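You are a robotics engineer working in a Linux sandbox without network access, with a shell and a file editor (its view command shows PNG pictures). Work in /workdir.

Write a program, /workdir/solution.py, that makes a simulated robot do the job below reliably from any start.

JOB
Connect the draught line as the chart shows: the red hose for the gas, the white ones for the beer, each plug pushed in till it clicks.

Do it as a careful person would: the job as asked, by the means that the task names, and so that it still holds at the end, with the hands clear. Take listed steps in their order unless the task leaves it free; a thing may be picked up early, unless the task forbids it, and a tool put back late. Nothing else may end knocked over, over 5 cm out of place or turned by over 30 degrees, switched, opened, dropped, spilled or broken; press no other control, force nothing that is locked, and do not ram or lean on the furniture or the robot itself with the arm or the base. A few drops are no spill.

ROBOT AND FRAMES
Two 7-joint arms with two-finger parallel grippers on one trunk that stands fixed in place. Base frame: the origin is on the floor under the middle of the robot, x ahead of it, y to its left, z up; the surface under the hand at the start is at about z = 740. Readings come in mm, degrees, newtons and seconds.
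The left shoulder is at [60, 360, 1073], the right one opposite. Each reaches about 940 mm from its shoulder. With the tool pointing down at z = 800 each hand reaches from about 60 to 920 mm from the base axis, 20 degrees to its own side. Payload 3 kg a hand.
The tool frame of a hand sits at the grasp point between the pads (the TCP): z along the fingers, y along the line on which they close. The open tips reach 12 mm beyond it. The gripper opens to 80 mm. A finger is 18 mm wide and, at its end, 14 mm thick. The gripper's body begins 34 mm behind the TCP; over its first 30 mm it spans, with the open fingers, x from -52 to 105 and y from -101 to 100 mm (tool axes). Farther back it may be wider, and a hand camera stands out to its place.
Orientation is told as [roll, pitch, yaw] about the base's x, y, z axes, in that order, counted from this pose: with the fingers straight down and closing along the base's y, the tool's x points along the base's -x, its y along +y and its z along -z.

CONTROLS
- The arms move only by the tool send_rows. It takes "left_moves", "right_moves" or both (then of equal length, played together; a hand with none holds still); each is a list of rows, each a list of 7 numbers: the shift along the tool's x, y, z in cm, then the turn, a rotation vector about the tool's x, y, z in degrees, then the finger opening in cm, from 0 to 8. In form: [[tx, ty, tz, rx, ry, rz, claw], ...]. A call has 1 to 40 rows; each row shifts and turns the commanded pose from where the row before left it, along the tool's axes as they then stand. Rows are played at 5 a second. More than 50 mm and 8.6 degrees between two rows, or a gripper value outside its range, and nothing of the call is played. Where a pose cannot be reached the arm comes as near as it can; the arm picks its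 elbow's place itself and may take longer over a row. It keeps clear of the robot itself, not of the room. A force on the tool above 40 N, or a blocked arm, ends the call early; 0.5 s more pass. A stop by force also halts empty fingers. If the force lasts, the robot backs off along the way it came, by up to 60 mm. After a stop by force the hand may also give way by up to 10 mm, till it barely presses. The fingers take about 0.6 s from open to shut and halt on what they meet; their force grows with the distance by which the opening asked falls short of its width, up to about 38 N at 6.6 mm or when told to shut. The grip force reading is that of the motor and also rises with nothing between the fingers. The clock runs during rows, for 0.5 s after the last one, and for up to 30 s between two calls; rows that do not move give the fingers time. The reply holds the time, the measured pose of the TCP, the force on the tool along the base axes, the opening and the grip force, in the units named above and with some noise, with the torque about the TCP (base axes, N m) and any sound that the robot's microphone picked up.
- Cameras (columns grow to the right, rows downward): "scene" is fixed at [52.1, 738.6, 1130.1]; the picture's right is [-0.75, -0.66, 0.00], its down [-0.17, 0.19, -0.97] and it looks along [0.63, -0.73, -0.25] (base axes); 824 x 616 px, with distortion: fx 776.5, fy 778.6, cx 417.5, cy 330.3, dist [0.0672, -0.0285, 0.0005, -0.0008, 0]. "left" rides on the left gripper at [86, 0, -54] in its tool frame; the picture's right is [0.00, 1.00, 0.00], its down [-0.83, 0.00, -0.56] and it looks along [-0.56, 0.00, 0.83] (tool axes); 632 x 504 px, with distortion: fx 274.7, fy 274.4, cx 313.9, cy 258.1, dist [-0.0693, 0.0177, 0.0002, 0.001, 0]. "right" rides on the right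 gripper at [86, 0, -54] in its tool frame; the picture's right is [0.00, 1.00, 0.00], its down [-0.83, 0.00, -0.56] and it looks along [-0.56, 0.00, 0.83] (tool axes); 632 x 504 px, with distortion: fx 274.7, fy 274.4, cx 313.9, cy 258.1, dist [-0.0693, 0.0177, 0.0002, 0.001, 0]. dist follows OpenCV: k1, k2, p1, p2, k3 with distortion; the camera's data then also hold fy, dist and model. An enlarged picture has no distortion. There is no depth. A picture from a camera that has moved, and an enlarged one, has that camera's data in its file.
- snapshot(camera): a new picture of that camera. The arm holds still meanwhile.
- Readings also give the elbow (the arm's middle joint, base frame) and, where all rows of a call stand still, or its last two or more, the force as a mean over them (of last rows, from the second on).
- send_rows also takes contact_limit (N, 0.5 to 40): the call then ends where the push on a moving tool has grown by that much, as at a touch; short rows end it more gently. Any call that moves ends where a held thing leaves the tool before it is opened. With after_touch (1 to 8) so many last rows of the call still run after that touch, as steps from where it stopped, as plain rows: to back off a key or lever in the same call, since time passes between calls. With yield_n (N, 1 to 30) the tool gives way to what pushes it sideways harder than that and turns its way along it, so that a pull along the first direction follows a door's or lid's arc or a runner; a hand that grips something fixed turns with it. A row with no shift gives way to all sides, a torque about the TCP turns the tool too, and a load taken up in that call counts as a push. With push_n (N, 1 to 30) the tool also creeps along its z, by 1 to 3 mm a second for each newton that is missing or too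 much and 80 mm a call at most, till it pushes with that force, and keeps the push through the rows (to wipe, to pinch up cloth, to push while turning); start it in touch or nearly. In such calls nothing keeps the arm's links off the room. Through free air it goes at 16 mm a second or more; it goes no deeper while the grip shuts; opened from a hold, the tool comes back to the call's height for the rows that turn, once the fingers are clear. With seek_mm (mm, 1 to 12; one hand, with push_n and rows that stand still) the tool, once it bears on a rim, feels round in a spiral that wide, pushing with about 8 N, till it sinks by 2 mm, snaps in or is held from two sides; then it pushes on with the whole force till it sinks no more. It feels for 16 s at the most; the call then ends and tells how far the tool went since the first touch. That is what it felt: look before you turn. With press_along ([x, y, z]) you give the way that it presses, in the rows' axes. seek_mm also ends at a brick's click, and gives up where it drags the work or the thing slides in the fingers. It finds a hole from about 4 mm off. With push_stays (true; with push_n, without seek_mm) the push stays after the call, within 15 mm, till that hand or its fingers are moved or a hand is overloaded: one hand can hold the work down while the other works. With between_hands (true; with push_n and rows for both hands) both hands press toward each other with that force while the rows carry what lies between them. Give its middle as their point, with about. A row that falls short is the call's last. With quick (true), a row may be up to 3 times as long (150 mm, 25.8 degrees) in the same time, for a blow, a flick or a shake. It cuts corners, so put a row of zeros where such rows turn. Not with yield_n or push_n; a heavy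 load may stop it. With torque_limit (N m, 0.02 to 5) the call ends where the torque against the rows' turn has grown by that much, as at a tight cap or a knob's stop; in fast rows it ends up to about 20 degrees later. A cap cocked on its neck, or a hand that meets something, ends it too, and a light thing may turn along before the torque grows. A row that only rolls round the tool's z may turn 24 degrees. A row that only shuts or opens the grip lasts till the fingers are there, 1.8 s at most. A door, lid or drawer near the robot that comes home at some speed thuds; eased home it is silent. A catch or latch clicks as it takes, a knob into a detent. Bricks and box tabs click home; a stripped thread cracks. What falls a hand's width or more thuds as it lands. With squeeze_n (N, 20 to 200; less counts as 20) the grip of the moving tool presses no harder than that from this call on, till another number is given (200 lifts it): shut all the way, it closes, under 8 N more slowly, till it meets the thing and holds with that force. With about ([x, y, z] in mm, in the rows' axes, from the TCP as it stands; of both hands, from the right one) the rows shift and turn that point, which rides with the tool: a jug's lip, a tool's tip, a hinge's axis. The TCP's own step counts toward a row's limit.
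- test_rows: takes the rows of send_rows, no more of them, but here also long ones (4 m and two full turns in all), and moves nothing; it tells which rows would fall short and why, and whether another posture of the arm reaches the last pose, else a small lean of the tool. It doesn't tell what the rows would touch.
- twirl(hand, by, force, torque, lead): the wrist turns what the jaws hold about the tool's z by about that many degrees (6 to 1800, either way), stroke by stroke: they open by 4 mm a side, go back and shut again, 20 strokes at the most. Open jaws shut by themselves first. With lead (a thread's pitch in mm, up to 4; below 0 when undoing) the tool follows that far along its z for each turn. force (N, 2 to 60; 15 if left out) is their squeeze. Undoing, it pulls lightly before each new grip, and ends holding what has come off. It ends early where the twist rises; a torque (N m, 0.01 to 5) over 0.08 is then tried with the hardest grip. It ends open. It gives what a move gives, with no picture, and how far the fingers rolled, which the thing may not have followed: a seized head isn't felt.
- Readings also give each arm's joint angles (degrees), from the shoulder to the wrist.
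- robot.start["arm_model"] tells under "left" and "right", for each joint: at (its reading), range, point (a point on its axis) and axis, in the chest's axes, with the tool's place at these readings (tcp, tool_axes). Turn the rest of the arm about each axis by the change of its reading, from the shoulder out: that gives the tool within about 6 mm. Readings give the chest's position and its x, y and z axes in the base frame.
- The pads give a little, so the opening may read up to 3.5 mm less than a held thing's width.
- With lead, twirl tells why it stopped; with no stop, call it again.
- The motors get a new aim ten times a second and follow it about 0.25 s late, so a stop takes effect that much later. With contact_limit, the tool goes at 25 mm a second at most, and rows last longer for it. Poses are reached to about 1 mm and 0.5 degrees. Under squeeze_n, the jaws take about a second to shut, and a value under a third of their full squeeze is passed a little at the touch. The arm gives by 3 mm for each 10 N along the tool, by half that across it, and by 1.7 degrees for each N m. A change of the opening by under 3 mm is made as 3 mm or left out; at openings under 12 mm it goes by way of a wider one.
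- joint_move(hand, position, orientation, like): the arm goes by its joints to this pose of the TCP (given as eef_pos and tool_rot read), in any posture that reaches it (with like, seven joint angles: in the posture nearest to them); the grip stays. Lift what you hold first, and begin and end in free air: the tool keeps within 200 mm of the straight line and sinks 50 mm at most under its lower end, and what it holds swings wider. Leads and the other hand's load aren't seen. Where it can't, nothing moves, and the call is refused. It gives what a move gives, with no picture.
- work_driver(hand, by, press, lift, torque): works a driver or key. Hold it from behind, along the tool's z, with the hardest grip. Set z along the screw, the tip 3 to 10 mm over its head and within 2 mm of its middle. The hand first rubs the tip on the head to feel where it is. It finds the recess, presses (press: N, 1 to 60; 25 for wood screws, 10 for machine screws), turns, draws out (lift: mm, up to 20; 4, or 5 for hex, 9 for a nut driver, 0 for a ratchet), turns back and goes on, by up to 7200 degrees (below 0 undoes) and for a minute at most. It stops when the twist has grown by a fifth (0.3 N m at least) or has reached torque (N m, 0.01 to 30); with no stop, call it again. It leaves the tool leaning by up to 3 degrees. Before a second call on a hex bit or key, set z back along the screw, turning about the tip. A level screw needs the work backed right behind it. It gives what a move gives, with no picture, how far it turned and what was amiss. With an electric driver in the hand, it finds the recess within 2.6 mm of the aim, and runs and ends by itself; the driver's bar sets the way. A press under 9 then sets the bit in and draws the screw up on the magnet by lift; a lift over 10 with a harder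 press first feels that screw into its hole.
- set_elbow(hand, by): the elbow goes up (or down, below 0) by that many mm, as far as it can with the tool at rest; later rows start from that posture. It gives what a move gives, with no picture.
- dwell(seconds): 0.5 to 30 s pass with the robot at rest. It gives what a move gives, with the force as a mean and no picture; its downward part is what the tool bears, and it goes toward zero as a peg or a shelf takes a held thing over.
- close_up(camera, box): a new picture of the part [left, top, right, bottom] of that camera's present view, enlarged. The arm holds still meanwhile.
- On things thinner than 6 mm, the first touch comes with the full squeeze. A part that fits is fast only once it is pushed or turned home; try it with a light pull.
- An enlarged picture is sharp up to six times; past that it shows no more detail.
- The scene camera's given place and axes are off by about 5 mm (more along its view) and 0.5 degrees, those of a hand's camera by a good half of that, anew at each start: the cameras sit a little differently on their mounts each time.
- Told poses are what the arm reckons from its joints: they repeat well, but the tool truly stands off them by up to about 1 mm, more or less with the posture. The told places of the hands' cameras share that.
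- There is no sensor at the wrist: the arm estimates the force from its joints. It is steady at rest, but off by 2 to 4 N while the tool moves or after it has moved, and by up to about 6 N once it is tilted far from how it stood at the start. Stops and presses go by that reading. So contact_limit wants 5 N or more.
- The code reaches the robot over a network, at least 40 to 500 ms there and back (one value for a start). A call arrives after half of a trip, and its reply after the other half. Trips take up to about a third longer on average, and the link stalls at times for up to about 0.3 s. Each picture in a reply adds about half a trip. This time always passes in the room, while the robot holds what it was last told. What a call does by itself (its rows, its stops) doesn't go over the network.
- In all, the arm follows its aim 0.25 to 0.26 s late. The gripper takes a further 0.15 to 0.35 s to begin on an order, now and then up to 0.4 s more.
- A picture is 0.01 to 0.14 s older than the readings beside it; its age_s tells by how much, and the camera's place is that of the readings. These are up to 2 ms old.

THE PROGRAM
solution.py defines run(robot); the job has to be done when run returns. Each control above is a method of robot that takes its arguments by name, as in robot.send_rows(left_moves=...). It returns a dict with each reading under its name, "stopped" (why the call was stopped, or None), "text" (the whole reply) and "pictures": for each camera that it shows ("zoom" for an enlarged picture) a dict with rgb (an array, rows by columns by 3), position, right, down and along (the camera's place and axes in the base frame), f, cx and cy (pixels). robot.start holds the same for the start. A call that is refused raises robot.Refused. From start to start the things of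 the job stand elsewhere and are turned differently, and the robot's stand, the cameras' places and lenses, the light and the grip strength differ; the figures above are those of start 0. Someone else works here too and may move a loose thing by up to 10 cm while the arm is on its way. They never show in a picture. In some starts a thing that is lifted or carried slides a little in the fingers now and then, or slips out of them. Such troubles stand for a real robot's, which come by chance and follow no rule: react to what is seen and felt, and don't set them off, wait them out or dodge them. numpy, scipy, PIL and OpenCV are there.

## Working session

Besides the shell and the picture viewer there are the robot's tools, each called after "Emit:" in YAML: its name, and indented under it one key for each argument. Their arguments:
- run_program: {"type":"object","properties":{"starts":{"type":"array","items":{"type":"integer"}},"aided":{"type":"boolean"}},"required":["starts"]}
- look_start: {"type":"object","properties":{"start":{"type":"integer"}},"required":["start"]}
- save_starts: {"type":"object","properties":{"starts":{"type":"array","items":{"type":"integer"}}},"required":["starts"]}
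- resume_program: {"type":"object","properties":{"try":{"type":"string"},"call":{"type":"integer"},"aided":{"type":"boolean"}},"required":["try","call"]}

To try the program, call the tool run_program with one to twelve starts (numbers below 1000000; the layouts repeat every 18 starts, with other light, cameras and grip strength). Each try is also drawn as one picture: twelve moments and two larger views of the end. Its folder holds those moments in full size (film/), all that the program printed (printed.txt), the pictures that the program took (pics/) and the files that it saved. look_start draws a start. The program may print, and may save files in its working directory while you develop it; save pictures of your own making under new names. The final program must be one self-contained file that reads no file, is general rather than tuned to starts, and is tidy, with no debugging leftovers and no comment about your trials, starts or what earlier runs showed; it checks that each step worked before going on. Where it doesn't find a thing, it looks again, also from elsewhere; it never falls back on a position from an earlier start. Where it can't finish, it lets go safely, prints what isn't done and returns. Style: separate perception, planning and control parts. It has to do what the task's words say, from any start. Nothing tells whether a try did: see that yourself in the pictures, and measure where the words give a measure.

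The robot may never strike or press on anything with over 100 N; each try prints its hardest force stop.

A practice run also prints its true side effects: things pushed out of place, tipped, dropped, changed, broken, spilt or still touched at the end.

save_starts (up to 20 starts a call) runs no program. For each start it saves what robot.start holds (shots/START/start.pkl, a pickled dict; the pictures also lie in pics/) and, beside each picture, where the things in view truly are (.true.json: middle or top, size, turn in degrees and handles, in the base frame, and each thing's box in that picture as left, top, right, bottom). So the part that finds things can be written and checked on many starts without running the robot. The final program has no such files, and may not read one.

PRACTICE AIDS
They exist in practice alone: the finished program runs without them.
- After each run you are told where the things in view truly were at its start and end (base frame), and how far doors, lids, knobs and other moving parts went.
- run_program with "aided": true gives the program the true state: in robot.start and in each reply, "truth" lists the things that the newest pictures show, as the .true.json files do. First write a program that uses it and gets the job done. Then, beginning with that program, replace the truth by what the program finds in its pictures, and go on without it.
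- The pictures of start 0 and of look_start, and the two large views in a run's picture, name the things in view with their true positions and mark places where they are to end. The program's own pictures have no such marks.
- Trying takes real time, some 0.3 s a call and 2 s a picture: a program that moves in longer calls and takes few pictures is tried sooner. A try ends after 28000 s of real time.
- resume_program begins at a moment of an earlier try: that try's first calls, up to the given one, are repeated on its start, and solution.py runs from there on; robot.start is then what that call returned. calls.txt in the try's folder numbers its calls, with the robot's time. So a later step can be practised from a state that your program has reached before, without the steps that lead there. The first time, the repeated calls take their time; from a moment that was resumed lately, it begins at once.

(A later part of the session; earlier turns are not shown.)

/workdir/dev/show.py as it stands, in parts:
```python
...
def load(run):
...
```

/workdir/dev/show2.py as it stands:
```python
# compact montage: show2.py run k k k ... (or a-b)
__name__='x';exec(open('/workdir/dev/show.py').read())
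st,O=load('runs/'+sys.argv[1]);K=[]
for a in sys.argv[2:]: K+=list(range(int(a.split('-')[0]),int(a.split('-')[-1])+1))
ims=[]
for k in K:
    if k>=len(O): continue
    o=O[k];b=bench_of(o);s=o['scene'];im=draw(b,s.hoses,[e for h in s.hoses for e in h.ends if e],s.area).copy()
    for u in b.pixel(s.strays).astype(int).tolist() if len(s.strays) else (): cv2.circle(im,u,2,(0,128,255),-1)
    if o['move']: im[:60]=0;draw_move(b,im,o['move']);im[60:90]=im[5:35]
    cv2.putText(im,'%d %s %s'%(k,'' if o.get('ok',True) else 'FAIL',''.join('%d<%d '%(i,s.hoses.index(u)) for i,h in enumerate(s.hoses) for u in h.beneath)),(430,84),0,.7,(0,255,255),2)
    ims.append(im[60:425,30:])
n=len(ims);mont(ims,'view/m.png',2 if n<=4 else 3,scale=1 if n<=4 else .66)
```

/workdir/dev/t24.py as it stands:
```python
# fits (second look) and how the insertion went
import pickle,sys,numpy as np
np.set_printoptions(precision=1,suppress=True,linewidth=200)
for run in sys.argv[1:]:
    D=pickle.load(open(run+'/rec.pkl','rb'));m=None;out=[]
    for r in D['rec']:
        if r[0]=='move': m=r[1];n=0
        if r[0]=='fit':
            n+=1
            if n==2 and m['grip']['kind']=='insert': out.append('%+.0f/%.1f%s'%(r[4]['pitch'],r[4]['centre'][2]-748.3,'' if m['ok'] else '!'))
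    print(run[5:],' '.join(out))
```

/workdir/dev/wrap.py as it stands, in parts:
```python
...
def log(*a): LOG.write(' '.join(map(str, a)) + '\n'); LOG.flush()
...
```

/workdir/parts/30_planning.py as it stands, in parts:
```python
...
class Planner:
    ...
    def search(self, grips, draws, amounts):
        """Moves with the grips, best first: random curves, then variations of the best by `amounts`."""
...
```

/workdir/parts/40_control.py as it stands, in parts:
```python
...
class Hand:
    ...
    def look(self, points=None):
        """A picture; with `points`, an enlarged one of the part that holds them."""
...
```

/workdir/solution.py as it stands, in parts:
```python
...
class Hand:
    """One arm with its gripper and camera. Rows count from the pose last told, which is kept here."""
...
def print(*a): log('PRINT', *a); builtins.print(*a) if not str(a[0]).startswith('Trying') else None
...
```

View /workdir/view/m.png

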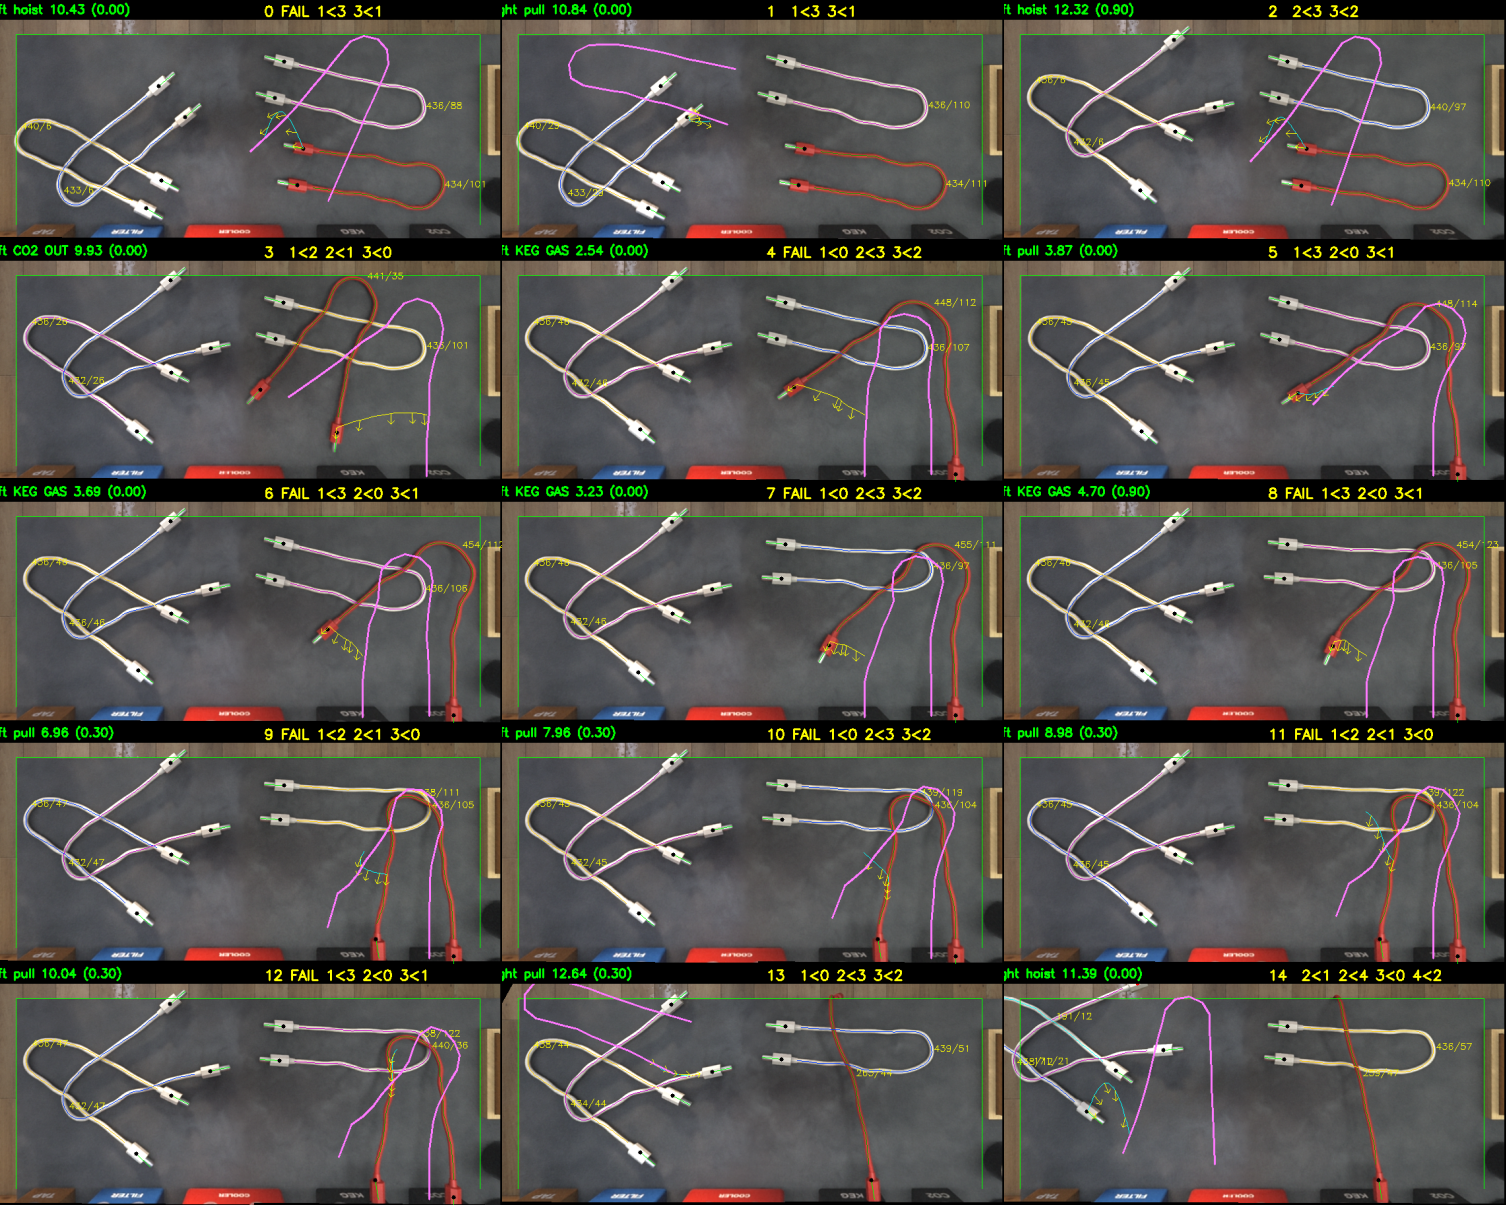

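```bash
cd /workdir && python3 dev/t24.py runs/021_*; awk '/^MOVE insert red left KEG GAS/{p=1} /^SCENE/{p=0} p' runs/021_start46/log.txt | cut -c1-330 | sed 's/J \[[^]]*\]//; s/; the commanded pose.*//; s/the force on the tool//; s/stops so far//; s/the left tool went since the first touch//; s/stopped in row//; s/(left hand)//' | grep -v " 990\.\| 989\.\| 88[01]\.\| 879\.\|TEST" | cut -c1-170; awk '/^MOVE insert red left CO2/{p=1} /^SCENE/{p=0} p' runs/021_start46/log.txt | cut -c1-230 | sed -n 8,20p
```

```text
021_start46 -1/0.5 -7/2.9! -9/2.6! +10/6.3! +10/7.3! -0/-0.1 -0/0.1
021_start48 +0/0.0 +0/0.1 +0/0.1 +0/0.2 -0/0.2 -4/1.7 -0/-0.1 -0/0.0
021_start49 -9/2.9 -2/1.2 +2/0.2 -2/1.0 -2/1.1 -1/0.4 +5/-0.8 -1/1.0
021_start50 -0/2.3 -0/0.8 -1/-0.2 -7/1.1 -3/2.7 -2/0.8 -1/0.4 -2/0.9
021_start51 -1/1.3! +0/0.9 -1/1.2 +0/0.5 -0/2.9 -2/1.0 -6/2.0 +0/0.9 -0/0.4
021_start59 -0/0.7 -2/2.1 -2/1.0 +1/0.4 -1/1.5 -2/2.1 -1/2.0 +2/2.0
MOVE insert red left KEG GAS link 21 [666.8 146.1 -56.5] cost 2.54 0.00 [712.9 248.9   0. ]
   FIT [671.  139.3 748.3] -54.5 from [670.1 141.1 748.3] -56.5 q 1.00
   235.5 l [667.  144.  811.5] [0.4, -25.0, -54.9] F [0.2, 0.7, -0.7] w 24.8 
   FIT [669.8 140.6 751.2] -55.4 from [671.  139.3 748.3] -54.5 q 1.00
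   237.8 l [666.8 144.8 809. ] [0.0, -19.5, -55.6] F [1.0, 1.3, -0.8] w 24.8 
   241.2 l [666.6 144.9 758.6] [0.0, -19.5, -55.6] F [0.1, 0.7, 0.6] w 24.8 
   242.7 l [666.6 144.9 758.6] [0.0, -19.5, -55.6] F [0.1, 0.6, 0.6] w 16.5 
   245.7 l [666.9 145.9 816.1] [-0.2, -24.9, -56.2] F [0.8, 1.8, -2.1] w 16.5 
   252.1 l [712.7 248.5 816.7] [0.0, -24.8, -0.3] F [-0.2, 0.4, -0.4] w 16.2 
   253.9 l [734.6 248.4 800.3] [0.0, -24.8, 0.1] F [0.7, 0.3, -0.9] w 16.2 
   255.3 l [751.8 249.4 800. ] [0.1, -24.8, 0.1] F [0.5, 0.8, -1.6] w 16.2 
   272.8 l [758.6 251.2 795.6] [0.0, -24.6, 0.0] F [-5.7, -3.4, -2.6] w 15.8  : [2.4, 2.5, -5.0]
   274.5 l [737.5 249.7 802.2] [0.1, -25.3, 0.0] F [0.9, 1.7, -0.9] w 15.8 
   275.9 l [754.5 250.1 801.8] [0.1, -25.3, 0.0] F [-1.9, 0.4, -0.5] w 15.8 
   293.4 l [758.9 256.4 802.4] [0.1, -25.0, 0.0] F [-8.1, 0.3, -3.2] w 15.8  : [0.2, 6.6, 0.0]
   301.3 l [669.6 146.4 817.8] [0.2, -25.2, -56.4] F [0.6, 2.6, 1.0] w 15.5 
   304.9 l [671.  145.7 764.8] [0.3, -25.1, -56.5] F [2.9, -0.7, 3.8] w 15.5   6 :  changed by as much as was asked
   306.7 l [670.9 145.8 764.7] [0.3, -25.1, -56.5] F [1.1, 1.5, -0.1] w 25.7 
   309.4 l [669.3 145.9 813.9] [0.3, -25.1, -56.4] F [0.5, 0.0, -2.0] w 25.7 
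   311.1 l [669.6 147.  988.1] [0.2, -25.0, -56.4] F [0.8, 0.7, -1.5] w 25.7 
PRINT Trying anew: the plug does not click
   313.9 l [ 651.5   63.7 1096. ] [-0.1, 8.1, 0.0] F [-1.4, 1.7, -1.8] w 25.7 
MOVE insert red left KEG GAS link 21 [668.2 199.2 -49. ] cost 3.69 0.00 [712.9 248.9   0. ]
   FIT [673.9 192.9 748.3] -48.0 from [672.1 194.7 748.3] -49.0 q 1.00
   355.3 l [670.4 198.2 811.3] [0.0, -25.2, -47.9] F [0.4, 2.2, 0.3] w 25.4 
   FIT [673.3 194.  750.9] -48.1 from [673.9 192.9 748.3] -48.0 q 1.00
   357.0 l [671.  197.9 808.9] [-0.1, -15.7, -48.2] F [-0.3, 1.3, -1.3] w 25.4 
   359.7 l [670.4 197.8 759. ] [-0.1, -15.7, -48.2] F [1.1, 0.6, 1.6] w 25.4 
   361.2 l [670.4 197.7 759.1] [-0.1, -15.7, -48.2] F [1.1, 0.6, 1.5] w 16.5 
   364.2 l [668.  199.9 816.1] [0.0, -24.9, -48.9] F [-0.1, 0.7, -0.5] w 16.5 
   369.4 l [713.5 249.1 816.9] [-0.2, -25.0, -0.1] F [-0.5, 0.4, -0.6] w 15.8 
   371.2 l [734.7 249.3 800.7] [-0.2, -25.0, -0.1] F [-1.2, 2.3, -1.1] w 15.8 
   372.6 l [752.1 249.3 800.8] [-0.1, -25.0, -0.1] F [0.2, 1.7, -1.4] w 15.8 
   379.9 l [761.1 249.3 793.8] [0.3, -23.4, -0.3] F [-3.3, 1.9, 0.6] w 15.5  : [5.2, 0.0, -6.4]  5 : it sank and bears again, or is held from two sides
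   383.8 l [767.  249.  788.9] [0.3, -22.0, -0.3] F [-3.9, 1.3, 3.3] w 15.8   16 :  changed by as much as was asked
   385.9 l [735.3 249.2 799.4] [0.1, -25.2, 0.0] F [1.2, 2.0, 0.0] w 15.8 
   387.3 l [752.5 249.2 799.5] [0.2, -25.2, 0.0] F [-1.7, 1.0, -0.8] w 15.8 
   405.4 l [762.9 255.1 797.7] [0.1, -25.0, -0.2] F [-7.9, 0.1, -3.1] w 15.8  : [0.1, 5.6, -1.9]
   409.1 l [772.2 254.8 790.8] [0.2, -24.2, -0.2] F [-27.3, -0.7, -6.4] w 15.8 
   416.2 l [677.7 199.6 822.1] [0.9, -25.7, -49.1] F [0.2, 2.3, 0.4] w 15.8 
   419.0 l [679.3 198.2 783.4] [1.0, -25.7, -49.2] F [1.2, 1.2, 2.9] w 15.8   6 :  changed by as much as was asked
   421.0 l [679.4 198.  783.3] [1.0, -25.6, -49.1] F [0.6, 1.3, -0.2] w 24.8 
   422.9 l [678.7 200.6 988.3] [0.9, -25.6, -49.1] F [0.1, 1.6, -0.4] w 24.8 
PRINT Trying anew: the plug does not click
   425.6 l [ 652.    62.7 1096.1] [-0.2, 7.9, 0.0] F [-0.2, 2.1, -1.7] w 24.8 
MOVE insert red left KEG GAS link 21 [690.8 196.7 -30. ] cost 3.23 0.00 [712.9 248.9   0. ]
   FIT [697.5 190.2 748.3] -36.0 from [695.9 193.7 748.3] -30.0 q 1.00
   433.7 l [692.8 192.9 811.3] [0.1, -25.0, -36.0] F [0.5, 2.1, 1.7] w 24.8 
   FIT [694.2 192.  754.6] -36.4 from [697.5 190.2 748.3] -36.0 q 1.00
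   435.4 l [688.5 195.5 810.3] [-0.1, -33.0, -36.2] F [0.7, 1.4, 0.6] w 24.8 
   438.1 l [688.6 195.5 759.5] [-0.2, -33.0, -36.2] F [1.3, 0.5, -0.2] w 24.8 
   439.6 l [688.6 195.5 759.5] [-0.2, -33.0, -36.2] F [1.4, 0.6, -0.3] w 16.2 
   442.6 l [691.  196.4 816.5] [0.2, -25.1, -30.1] F [0.0, 1.8, -1.3] w 16.2 
   447.2 l [713.5 248.8 816.3] [-0.2, -25.1, -0.2] F [-0.5, 1.3, -1.0] w 16.2 
   449.0 l [735.  248.5 801.1] [-0.2, -25.2, -0.2] F [-0.4, 1.9, 0.3] w 16.2 
   450.4 l [752.4 249.  800.8] [-0.1, -25.1, -0.2] F [-1.1, 1.4, -3.2] w 16.2 
   457.2 l [761.2 249.  796.4] [-0.2, -24.0, -0.2] F [-1.4, -0.1, 1.0] w 15.8  : [6.2, 0.4, -3.7]  5 : it sank and bears again, or is held from two sides
   459.9 l [762.  249.1 795.5] [-0.3, -23.2, 0.0] F [-5.7, 1.6, 1.9] w 15.8   10 :  changed by as much as was asked
   461.7 l [734.7 248.7 800.3] [0.3, -25.5, -0.3] F [1.4, 1.6, -0.4] w 15.8 
   463.1 l [752.8 248.9 800.5] [0.3, -25.6, -0.2] F [-1.1, 2.3, -0.5] w 15.8 
   470.8 l [760.9 248.9 795.3] [0.4, -24.3, -0.3] F [-2.2, 1.6, -1.4] w 15.8  : [5.2, 0.0, -4.6]  5 : it sank and bears again, or is held from two sides
   473.5 l [761.7 249.  794.3] [0.6, -24.0, -0.2] F [-2.3, 0.5, -0.3] w 15.8   10 :  changed by as much as was asked
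   479.8 l [691.2 197.  815.9] [-0.2, -25.4, -29.9] F [0.2, 1.1, -1.1] w 15.8 
   482.7 l [691.8 196.5 759.4] [-0.2, -25.4, -29.9] F [0.2, 1.2, 2.8] w 15.8 
   484.2 l [691.8 196.9 759.3] [0.1, -25.4, -30.1] F [1.5, 1.3, 0.0] w 24.8 
   486.9 l [691.1 197.  809.3] [0.1, -25.4, -30.1] F [0.1, 0.9, -1.8] w 24.8 
PRINT Trying anew: the plug does not click
   491.1 l [ 651.4   62.7 1096.4] [0.1, 7.8, 0.3] F [-0.4, 1.8, -1.0] w 24.8 
MOVE insert red left KEG GAS link 21 [690.8 200.  -24.5] cost 4.70 0.90 [712.9 248.9   0. ]
   FIT [699.5 193.9 748.3] -29.9 from [696.9 196.6 748.3] -24.5 q 1.00
   498.4 l [694.8 196.5 812.5] [0.0, -24.9, -29.9] F [0.0, 2.1, 1.4] w 24.8 
   FIT [695.5 195.5 755.6] -30.1 from [699.5 193.9 748.3] -29.9 q 1.00
   501.0 l [690.  197.  811.2] [0.0, -33.1, -30.3] F [-0.1, 1.5, 0.3] w 24.8 
   504.4 l [689.7 199.  759.9] [0.0, -33.1, -30.3] F [1.2, 0.3, 0.7] w 24.8 
   505.9 l [689.7 199.1 759.8] [0.0, -33.1, -30.3] F [1.3, 0.3, 0.7] w 15.8 
   508.9 l [691.2 199.3 815.8] [-0.3, -24.9, -24.4] F [0.8, 1.3, -1.3] w 15.8 
   513.4 l [713.3 248.9 816.5] [0.0, -25.1, 0.0] F [-0.9, 1.0, -1.6] w 15.8 
   515.1 l [735.4 248.9 800.2] [0.0, -25.1, 0.0] F [-0.7, 1.8, 0.7] w 15.8 
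   516.5 l [752.4 248.8 800.6] [0.0, -25.2, 0.0] F [-0.1, 1.3, -1.5] w 15.8 
   524.6 l [777.9 249.1 801.5] [0.3, -17.8, 0.0] F [-3.3, 0.9, 2.2] w 15.8  : [23.0, 0.2, 1.4]  5 : it sank and bears again, or is held from two sides
   525.7 l [777.9 249.1 801.5] [0.3, -17.7, 0.0] F [-9.3, 2.2, 4.0] w 15.8 
   528.2 l [735.3 248.8 799.7] [-0.2, -25.0, 0.2] F [0.4, 1.4, -0.2] w 15.8 
   529.6 l [751.7 249.  799.6] [-0.2, -24.9, 0.2] F [-1.7, 0.8, -0.7] w 15.8 
   548.5 l [776.6 248.9 803.3] [0.3, -21.7, 0.2] F [-20.4, 1.4, -1.2] w 15.8  : [9.2, -0.2, 5.2]
   549.8 l [776.8 248.9 803.3] [0.4, -21.5, 0.2] F [-28.8, 1.3, 0.5] w 15.8 
   551.4 l [774.2 249.  803.9] [0.4, -23.0, 0.1] F [-5.4, 1.4, -1.1] w 15.8   2 :  changed by as much as was asked
   552.7 l [774.  249.  801.6] [0.4, -23.0, 0.1] F [0.7, 1.4, -4.1] w 15.8   2 :  changed by as much as was asked
   555.0 l [774.  249.  801.5] [0.4, -23.2, 0.1] F [0.1, 0.9, 0.1] w 25.7 
   556.7 l [774.6 248.9 991.6] [0.5, -23.0, 0.1] F [0.7, 0.4, 0.1] w 25.7 
PRINT Trying anew: the plug does not click
   558.9 l [ 651.6   63.2 1095.3] [0.0, 7.8, 0.1] F [-1.1, 1.7, -1.2] w 25.7 
   195.4 l [733.6 207.9 806.8] [0.1, -24.7, -7.8] F [0.5, 1.5, 0.3] w 24.8 J [15, 41, -3, 110, -3, 3, 9]
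   198.1 l [733.4 207.7 756.4] [0.1, -24.7, -7.8] F [-0.3, 1.5, 0.7] w 24.8 J [16, 48, -3, 107, -3, 0, 9]
   199.6 l [733.1 208.1 756.3] [-0.1, -25.0, -7.8] F [1.5, 1.6, -0.6] w 15.8 J [15, 48, -3, 107, -3, 0, 9]
   202.7 l [732.7 209.  815.9] [-0.1, -25.1, -5.8] F [0.7, 1.5, -1.2] w 15.8 J [17, 39, -5, 111, -2, 3, 11]
   209.9 l [713.5 345.7 815.9] [30.6, -21.8, -12.2] F [0.0, 1.5, -2.3] w 15.8 J [47, 48, -44, 117, -10, 6, 23]
   211.7 l [736.  346.1 799. ] [30.6, -21.8, -12.2] F [-0.9, 0.9, -1.6] w 15.8 J [43, 52, -42, 111, -9, 7, 22]
   213.1 l [752.2 346.3 799.7] [30.6, -21.9, -12.2] F [-1.6, 1.1, -1.4] w 15.8 J [41, 53, -40, 107, -9, 9, 22]
   218.1 l [772.7 345.9 799.3] [30.7, -20.9, -12.0] F [-3.5, 2.3, -1.6] w 15.8 J [38, 54, -38, 102, -9, 13, 20] the left tool went since the first touch: [11.2, 0.1, 0.1] heard: snap stopped in row 5 (left hand): it sank and bears
   219.9 l [772.7 345.9 799.3] [30.7, -20.9, -12.0] F [-4.4, 2.2, -1.4] w 15.8 J [38, 54, -38, 102, -9, 13, 20] stopped in row 4 (left hand): the force on the tool changed by as much as was asked; the commanded pose now lies on th
   221.4 l [772.7 345.9 799.3] [30.7, -20.9, -12.0] F [-3.3, 1.9, -0.9] w 24.8 J [38, 54, -38, 102, -9, 13, 20]
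   222.9 l [752.4 324.6 839.1] [30.7, -20.9, -12.0] F [0.8, 0.8, -1.2] w 24.8 J [44, 48, -42, 108, -10, 14, 21]
   224.4 l [753.  323.9 989.6] [30.7, -20.8, -12.0] F [-0.6, 2.3, -2.8] w 24.8 J [50, 31, -48, 109, -14, 28, 16]
   226.7 l [ 651.1   63.2 1096.5] [0.1, 7.7, 0.1] F [-0.4, 1.1, 0.2] w 24.8 J [25, 24, 0, 79, 3, 82, 25]
```

```bash
cd /workdir && ls runs/021_start46/pics | wc -l; ls runs/021_start46/pics | head -8; grep -n "2[345][0-9]\.[0-9] s" runs/021_start46/calls.txt; cat dev/e8.py | head -30
```

```text
252
000_left.json
000_left.png
000_right.json
000_right.png
000_scene.json
000_scene.png
003_right.json
003_right.png
108:108 232.3 s joint_move
109:109 233.6 s send_rows
110:110 233.8 s close_up
111:111 235.5 s send_rows
112:112 235.7 s close_up
113:113 236.1 s test_rows
114:114 237.8 s send_rows
115:115 241.2 s send_rows
116:116 242.7 s send_rows
117:117 245.7 s send_rows
118:118 252.1 s send_rows
119:119 253.9 s send_rows
120:120 255.3 s send_rows
496:496 1230.8 s send_rows
497:497 1232.3 s send_rows
498:498 1235.0 s send_rows
499:499 1236.7 s send_rows
500:500 1239.5 s joint_move
501:501 1242.5 s joint_move
502:502 1242.7 s close_up
503:503 1243.0 s close_up
504:504 1252.5 s joint_move
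505:505 1255.7 s joint_move
506:506 1257.0 s send_rows
507:507 1257.2 s close_up
508:508 1259.0 s send_rows
509:509 1259.2 s close_up
510:510 1259.6 s test_rows

def run(robot):
    job = Job(robot); job.find_sockets(); job.survey()
    def hoist(ahead, side_off, knee):
        sc = job.scene; hose = min([h for h in sc.hoses if h.colour == 'white'], key=lambda h: h.points[:, 0].mean() + h.points[:, 1].mean())
        k = int(hose.ends[1].centre[0] < hose.ends[0].centre[0]); end = hose.ends[k]
        hand = job.use('right'); y0 = hand.arm.within_range(end.yaw)
        g = Grip(HOIST, 'right', np.r_[end.centre[:2], y0], PLUG_OPENING, 0, 0.0, 21 * k, 0.0)
        goal = np.array([495., -10, 90.]); ch = chain_of(hose); turn = np.diff(link_yaws(ch)).sum()
        out = laid_down(goal[None, :2] + [0, 29], goal[2:], np.array([np.sign(-turn if k else turn) * 176]))[0][::-1 if k else 1]
        m = Move(hose, g, np.linspace(g.start, goal, 4), 0, out)
        REC.append(('move', dict(hose=sc.hoses.index(hose), grip=vars(g), controls=m.controls, cost=0, outcome=m.outcome, ok=True)))
        (place, axes), _ = aim(hand, m); lower(hand, place, axes); hand.grip(0.0)
        p2, a2 = floor_poses(goal, 0.0); off = ahead * Y - side_off * X
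        hand.move((place + 330 * Z, axes), (p2 + off + 330 * Z, a2), (p2 + off + 260 * Z, a2), (p2 + knee * Z, a2), (p2 + 45 * Z, a2), step=15, turn=6)
        let_go(hand, g); job.survey()
    try:
        for a in ((0, 0, 150), (50, 0, 150), (90, 0, 150), (90, 0, 45), (60, 40, 150), (130, 0, 100)): hoist(*a)
    except Exception: log(traceback.format_exc())
    pickle.dump(dict(start={k: v for k, v in robot.start.items() if k != 'pictures'}, rec=REC), open('rec.pkl', 'wb'))
```

```bash
cd /workdir && cat > dev/e9.py <<'E'

import pickle
def run(robot):
    np.set_printoptions(precision=1, suppress=True)
    h = Hand(robot, 'left') if 'left' in robot.start.get('pictures', {}) else None
    r = robot.snapshot(camera='left'); z = robot.close_up(camera='left', box=[234, 220, 394, 380])
    print(r['left_eef_pos'] if 'left_eef_pos' in r else list(r), [t for t in r['truth'] if t['name'] == 'hose plug'][:3])
    pickle.dump((robot.start, r, z), open('look.pkl', 'wb'))
E
cat parts/00_head.py > solution.py; sed 's/^    h = Hand.*//' dev/e9.py >> solution.py
```

```text
(no output)
```

Emit:
resume_program:
  try: "runs/021_start46"
  call: 118
  aided: true

```text
start 46: the program ran to its end; ended at 253 s after 2 calls; force stops 0; side effects: gas plug a is still touched; picture: runs/022_start46/film.png
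truly, at the start (base frame, mm): red hose middle [722.0, 279.0, 744.0]; hose plug middle [672.0, 154.0, 748.0], turned -6.0 degrees; hose plug middle [728.0, 145.0, 748.0], turned -6.0 degrees; white hose middle [600.0, 247.0, 744.0]; hose plug middle [542.0, 125.0, 748.0], turned -10.0 degrees; hose plug middle [596.0, 112.0, 748.0], turned -9.0 degrees; white hose middle [685.0, -181.0, 747.0]; hose plug middle [724.0, -52.0, 749.0], turned -40.0 degrees; hose plug middle [766.0, -77.0, 749.0], turned -53.0 degrees; white hose middle [684.0, -136.0, 746.0]; hose plug middle [576.0, -55.0, 749.0], turned -49.0 degrees; hose plug middle [623.0, -16.0, 748.0], turned 49.0 degrees; notched divider middle [615.0, 445.0, 780.0], turned 0.0 degrees; stubby bottle middle [747.0, 457.0, 824.0], turned -15.0 degrees; thumb nut middle [562.0, 530.0, 747.0], turned -90.0 degrees; locking peg middle [617.0, 546.0, 749.0], turned -90.0 degrees
truly, at the end (base frame, mm): red hose middle [630.0, 323.0, 771.0]; hose plug middle [721.0, 249.0, 809.0], turned -125.0 degrees; hose plug middle [779.0, 350.0, 792.0], turned -89.0 degrees; white hose middle [600.0, 247.0, 744.0]; hose plug middle [542.0, 125.0, 748.0], turned -10.0 degrees; hose plug middle [597.0, 112.0, 748.0], turned -10.0 degrees; white hose middle [623.0, -173.0, 747.0]; hose plug middle [649.0, -37.0, 749.0], turned -38.0 degrees; hose plug middle [736.0, -88.0, 749.0], turned -84.0 degrees; white hose middle [619.0, -122.0, 746.0]; hose plug middle [508.0, -38.0, 749.0], turned -33.0 degrees; hose plug middle [610.0, 23.0, 748.0], turned 35.0 degrees; stubby bottle middle [747.0, 457.0, 824.0], turned -15.0 degrees; notched divider middle [615.0, 445.0, 780.0], turned 0.0 degrees; mini keg middle [940.0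, 225.0, 805.0], turned 0.0 degrees; stubby bottle middle [833.0, 457.0, 824.0], turned -65.0 degrees
['stopped', 'text', 'taken', 'truth', 'pictures'] [{'name': 'hose plug', 'centre': [721.0, 249.0, 809.0], 'size': [17.0, 17.0, 53.0], 'yaw': -125.0, 'tilt': 115, 'foot_top_z': [788.0, 831.0]}, {'name': 'hose plug', 'centre': [779.0, 350.0, 792.0], 'size': [17.0, 17.0, 53.0], 'yaw': -89.0, 'tilt': 89, 'foot_top_z': [781.0, 804.0]}, {'name': 'hose plug', 'centre': [542.0, 125.0, 748.0], 'size': [17.0, 17.0, 53.0], 'yaw': -10.0, 'tilt': 90, 'foot_top_z': [740.0, 757.0]}]
```

```bash
cd /workdir && ls runs/022_start46/pics; python3 - <<'E'
import pickle,cv2,numpy as np
st,r,z=pickle.load(open('runs/022_start46/look.pkl','rb'))
a=r['pictures']['left']['rgb'];b=next(iter(z['pictures'].values()))['rgb'];b=cv2.resize(b,(504,504))
D=pickle.load(open('runs/021_start46/rec.pkl','rb'));F=[x for x in D['rec'] if x[0]=='fit']
print(len(F))
cs=[cv2.resize(F[k][1][0][0]['rgb'],(568,400)) for k in(8,9)]
print([F[k][4] for k in (8,9)])
cv2.imwrite('view/m.png',np.vstack([np.hstack([a,b]),np.hstack(cs)])[:,:,::-1])
E
```

```text
145_left.json
145_left.png
146_zoom.json
146_zoom.png
34
[{'centre': array([670.95395558, 139.31557701, 748.3       ]), 'yaw': np.float64(-54.50882844314833), 'port': None, 'doubt': 0.0, 'pitch': np.float64(0.21397335264488304), 'pinned': False}, {'centre': array([669.79281302, 140.55702745, 751.18656025]), 'yaw': np.float64(-55.3829888550696), 'port': None, 'doubt': 0.0, 'pitch': np.float64(-7.04831706352881), 'pinned': False}]
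```

View /workdir/view/m.png

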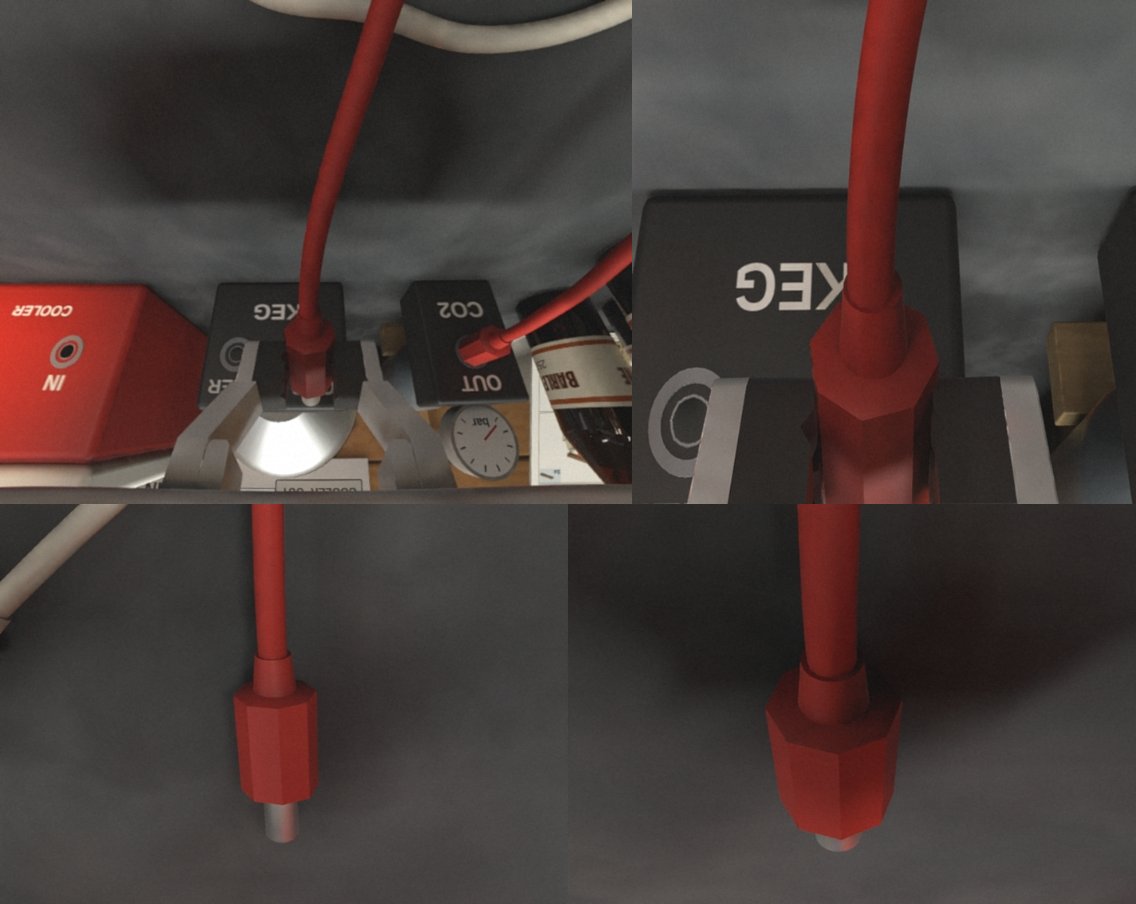

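```bash
cd /workdir && cat > dev/t26.py <<'E'
import re,sys,pickle
rows=[]
for run in sys.argv[1:]:
    T=open(run+'/log.txt').read().split('\nMOVE ')
    D=pickle.load(open(run+'/rec.pkl','rb'));P=[];
    for r in D['rec']:
        if r[0]=='move': P.append(None)
        if r[0]=='fit': P[-1]=r[4]
    for k,t in enumerate(T[1:]):
        if not t.startswith('insert') or 'first touch' not in t: continue
        L=[l for l in t.split('\nSCENE')[0].split('\n')];w=[float(m.group(1)) for l in L for m in [re.search(r' w ([\d.]+)',l)] if m and 10<float(m.group(1))<20]
        s=[re.search(r'touch: \[([^]]*)\]',l).group(1) for l in L if 'first touch' in l]
        n=[i for i,l in enumerate(L) if 'heard' in l];f=[i for i,l in enumerate(L) if 'first touch' in l]
        rows.append((w[0],w[2],run[5:],k,t.split(' link')[0][7:],'%+.0f'%P[k]['pitch'],s,'snap+%d'%(n[0]-f[0]) if n else 'NO'))
rows.sort()
print(len(rows))
for r in rows:
    z=abs(float(r[6][0].split(',')[2]))
    if r[0]>16.05 or z>2 or r[7]=='NO' or r[7] not in('snap+0','snap+1'): print(*r)
import collections;print(collections.Counter((r[0],r[7]) for r in rows))
E
python3 dev/t26.py runs/018_* runs/020_* runs/021_* | cut -c1-200
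```

```text
123
15.6 15.6 018_start25 2 white right COOLER OUT -3 ['4.8, -0.1, 0.2', '6.1, 0.2, 0.1'] snap+5
15.7 15.4 021_start51 2 white right COOLER OUT -1 ['1.1, 6.2, 4.5', '0.1, 6.3, 1.7'] NO
15.7 15.7 020_start38 6 white right COOLER OUT -2 ['11.2, 0.7, 2.9'] snap+1
15.7 15.7 020_start45 5 white right COOLER OUT +2 ['7.9, 0.0, 3.3'] snap+1
15.8 15.8 018_start21 10 white right COOLER OUT -1 ['9.4, -0.4, 2.6'] snap+1
15.8 15.8 020_start40 6 white right COOLER IN +0 ['13.5, -0.8, -1.0', '11.7, -0.9, -0.8'] NO
15.8 15.8 021_start46 8 red left KEG GAS +10 ['23.0, 0.2, 1.4', '9.2, -0.2, 5.2'] NO
15.9 15.9 020_start39 12 white right COOLER IN -11 ['6.8, 0.0, 4.2', '5.3, 0.1, -0.4'] snap+5
16.0 15.8 020_start45 14 white right FILTER OUT -9 ['4.6, 1.1, 4.7', '5.1, 1.7, 4.0'] NO
16.0 16.0 020_start45 13 white right FILTER OUT -11 ['4.3, 0.8, 3.6', '4.9, 2.0, 2.1'] NO
16.1 15.8 020_start40 12 white left KEG BEER -0 ['11.5, -0.1, 0.3'] snap+0
16.1 16.1 018_start24 2 white right COOLER OUT -5 ['5.5, 0.0, 2.7', '5.6, 0.2, -2.0'] snap+5
16.1 16.1 020_start40 13 white left FILTER IN -2 ['12.4, -0.4, 0.5'] snap+0
16.2 15.9 020_start38 2 red left KEG GAS -2 ['7.8, -0.2, -1.6', '2.2, 0.6, 2.1'] snap+5
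16.2 16.1 020_start41 2 red left KEG GAS +1 ['11.9, 0.1, -0.2'] snap+0
16.2 16.2 021_start46 7 red left KEG GAS +10 ['6.2, 0.4, -3.7', '5.2, 0.0, -4.6'] NO
16.2 16.2 021_start48 13 white left KEG BEER -0 ['11.9, -0.1, 0.0'] snap+0
16.5 15.8 021_start46 6 red left KEG GAS -9 ['5.2, 0.0, -6.4', '0.1, 5.6, -1.9'] NO
16.5 16.2 021_start46 4 red left KEG GAS -7 ['2.4, 2.5, -5.0', '0.2, 6.6, 0.0'] NO
16.5 16.5 020_start37 2 white right COOLER OUT -12 ['5.7, 0.0, 0.5'] snap+1
16.5 16.5 020_start37 10 red left KEG GAS -7 ['11.4, -0.1, 0.3'] snap+0
16.5 16.5 020_start39 14 white left FILTER OUT +1 ['12.3, -0.5, 0.1'] snap+0
16.5 16.5 021_start51 13 red left KEG GAS -6 ['12.1, 0.0, 1.4'] snap+0
16.6 16.6 021_start48 8 red left KEG GAS -4 ['11.7, -0.1, 1.1'] snap+0
16.6 16.6 021_start49 1 red left CO2 OUT -9 ['17.8, -0.2, 0.0'] snap+0
16.6 16.6 021_start50 22 white left KEG BEER -2 ['12.0, -0.1, 0.2'] snap+0
16.7 15.8 020_start40 11 red left KEG GAS -2 ['12.3, 0.4, 2.1'] snap+0
16.7 16.7 018_start25 8 red left CO2 OUT -4 ['5.0, 0.2, 0.3'] snap+1
16.7 16.7 018_start25 9 red left KEG GAS -5 ['11.2, -0.1, 0.2'] snap+0
16.7 16.7 018_start29 7 red left KEG GAS -6 ['11.1, 0.1, 0.2'] snap+0
16.7 16.7 020_start39 3 red left KEG GAS -1 ['11.3, -0.3, 0.3'] snap+0
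16.7 16.7 021_start51 12 red left CO2 OUT -2 ['7.4, -0.1, 0.9'] snap+1
16.8 16.5 021_start59 2 red left KEG GAS -2 ['16.5, 1.0, -1.8'] snap+0
16.8 16.8 020_start45 2 red left KEG GAS -12 ['6.4, -0.2, 3.3'] snap+1
17.0 17.0 020_start39 6 white left COOLER OUT -10 ['7.4, -1.2, -7.4', '0.1, 0.0, -0.5'] snap+5
19.7 15.7 021_start51 7 white right FILTER OUT +0 ['12.1, 0.1, 0.4'] snap+0
19.7 15.7 021_start51 8 white right COOLER IN -0 ['11.8, -0.1, 0.6'] snap+0
19.7 15.7 021_start51 16 white left KEG BEER -0 ['11.4, -0.2, 0.4'] snap+0
19.7 15.8 018_start29 20 white right FILTER IN -1 ['11.6, 0.3, 0.4'] snap+0
19.8 15.5 021_start59 9 white right FILTER OUT -1 ['11.2, 0.2, 0.4'] snap+0
19.8 15.7 021_start50 17 white right FILTER OUT -3 ['11.6, 0.4, 0.3'] snap+0
19.8 15.8 018_start24 22 white right KEG BEER -5 ['11.3, -0.1, 0.6'] snap+0
19.8 15.8 021_start46 24 white right COOLER OUT -0 ['11.4, 0.2, -0.1'] snap+0
19.8 15.8 021_start59 10 white left COOLER IN -2 ['11.1, -0.2, -0.2'] snap+0
19.8 16.0 021_start50 14 red left KEG GAS -7 ['8.2, -0.7, 0.0'] snap+1
19.8 16.1 018_start24 15 white left FILTER OUT -6 ['5.5, -0.1, 0.1'] snap+1
19.8 16.3 021_start50 19 white left COOLER IN -2 ['12.0, -0.2, 0.6'] snap+0
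19.8 16.7 018_start24 20 red left KEG GAS -5 ['11.7, -0.1, 0.1'] snap+0
19.9 15.7 020_start45 10 white right FILTER IN +4 ['12.1, -0.1, 0.6'] snap+0
19.9 15.7 021_start49 9 white right FILTER OUT -2 ['11.8, 0.3, 0.5'] snap+0
19.9 15.9 021_start49 3 red left KEG GAS -2 ['11.4, 0.1, 0.3'] snap+0
Counter({(15.8, 'snap+0'): 20, (15.7, 'snap+0'): 15, (15.9, 'snap+0'): 15, (15.6, 'snap+0'): 7, (19.8, 'snap+0'): 7, (16.0, 'snap+0'): 4, (16.7, 'snap+0'): 4, (19.7, 'snap+0'): 4, (15.5, 'snap+0'): 3,
```

```bash
cd /workdir && export OMP_NUM_THREADS=1; python3 dev/show2.py 021_start46 13-18 23-31; grep -A14 "MOVE pull red left None link 15" runs/021_start46/log.txt | cut -c1-110
```

```text
MOVE pull red left None link 15 [635.4 293.   -5.2] cost 10.04 0.30 [579.3 300.4 -26.5]
   598.5 l [634.7 293.4 990.6] [0.0, 0.0, -5.4] F [-1.2, 0.7, 0.6] w 19.8 J [10, 10, -3, 117, 0, 52, 0]
   600.3 l [635.6 292.7 821.1] [0.1, 0.2, -5.4] F [-1.4, 0.2, 0.5] w 19.8 J [6, 28, 0, 120, 0, 31, 1]
   STRETCH [635.4 293.  743. ] (np.float64(-14.0), np.float32(0.99891156))
   TEST 19 True
   601.9 l [633.9 279.2 803.3] [0.2, 0.2, -5.4] F [-0.8, 1.3, 1.4] w 19.8 J [7, 30, 0, 120, 0, 29, 3]
   604.5 l [634.4 279.1 754.2] [0.1, 0.1, -5.4] F [-1.0, 1.0, 1.8] w 19.8 J [7, 37, 0, 118, 0, 25, 3]
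   606.0 l [634.2 279.  753.3] [0.1, 0.1, -5.4] F [-0.2, 1.2, 1.1] w 0.0 J [7, 37, 0, 118, 0, 24, 3]
   607.5 l [634.2 279.  753.3] [0.1, 0.1, -5.4] F [-0.2, 1.3, 1.2] w 20.1 J [7, 37, 0, 118, 0, 24, 3]
   608.5 l [633.8 279.  767.7] [0.1, 0.1, -5.4] F [-1.0, 1.0, -0.9] w 20.1 J [7, 35, 0, 118, 0, 26, 3]
   610.0 l [633.9 279.  767.7] [0.1, 0.1, -5.4] F [-1.1, 0.6, -0.7] w 5.3 J [7, 35, 0, 118, 0, 26, 3]
   611.4 l [635.8 292.3 778.9] [0.1, 0.1, -5.5] F [0.0, 0.9, -1.8] w 5.3 J [6, 33, 0, 119, 0, 27, 1]
   613.1 l [631.6 292.  780.2] [0.2, -0.2, -4.8] F [5.7, -1.5, 1.2] w 5.3 J [6, 32, 0, 120, 0, 26, 2] stopped 
   614.4 l [634.  294.1 777.3] [-0.1, 0.0, -5.6] F [2.1, -1.1, 0.4] w 5.3 J [5, 33, 0, 119, 0, 26, 1]
   616.0 l [634.9 293.7 757.3] [-0.1, -0.2, -5.7] F [6.0, -1.6, 3.4] w 5.3 J [5, 36, 0, 118, 0, 24, 1]
```

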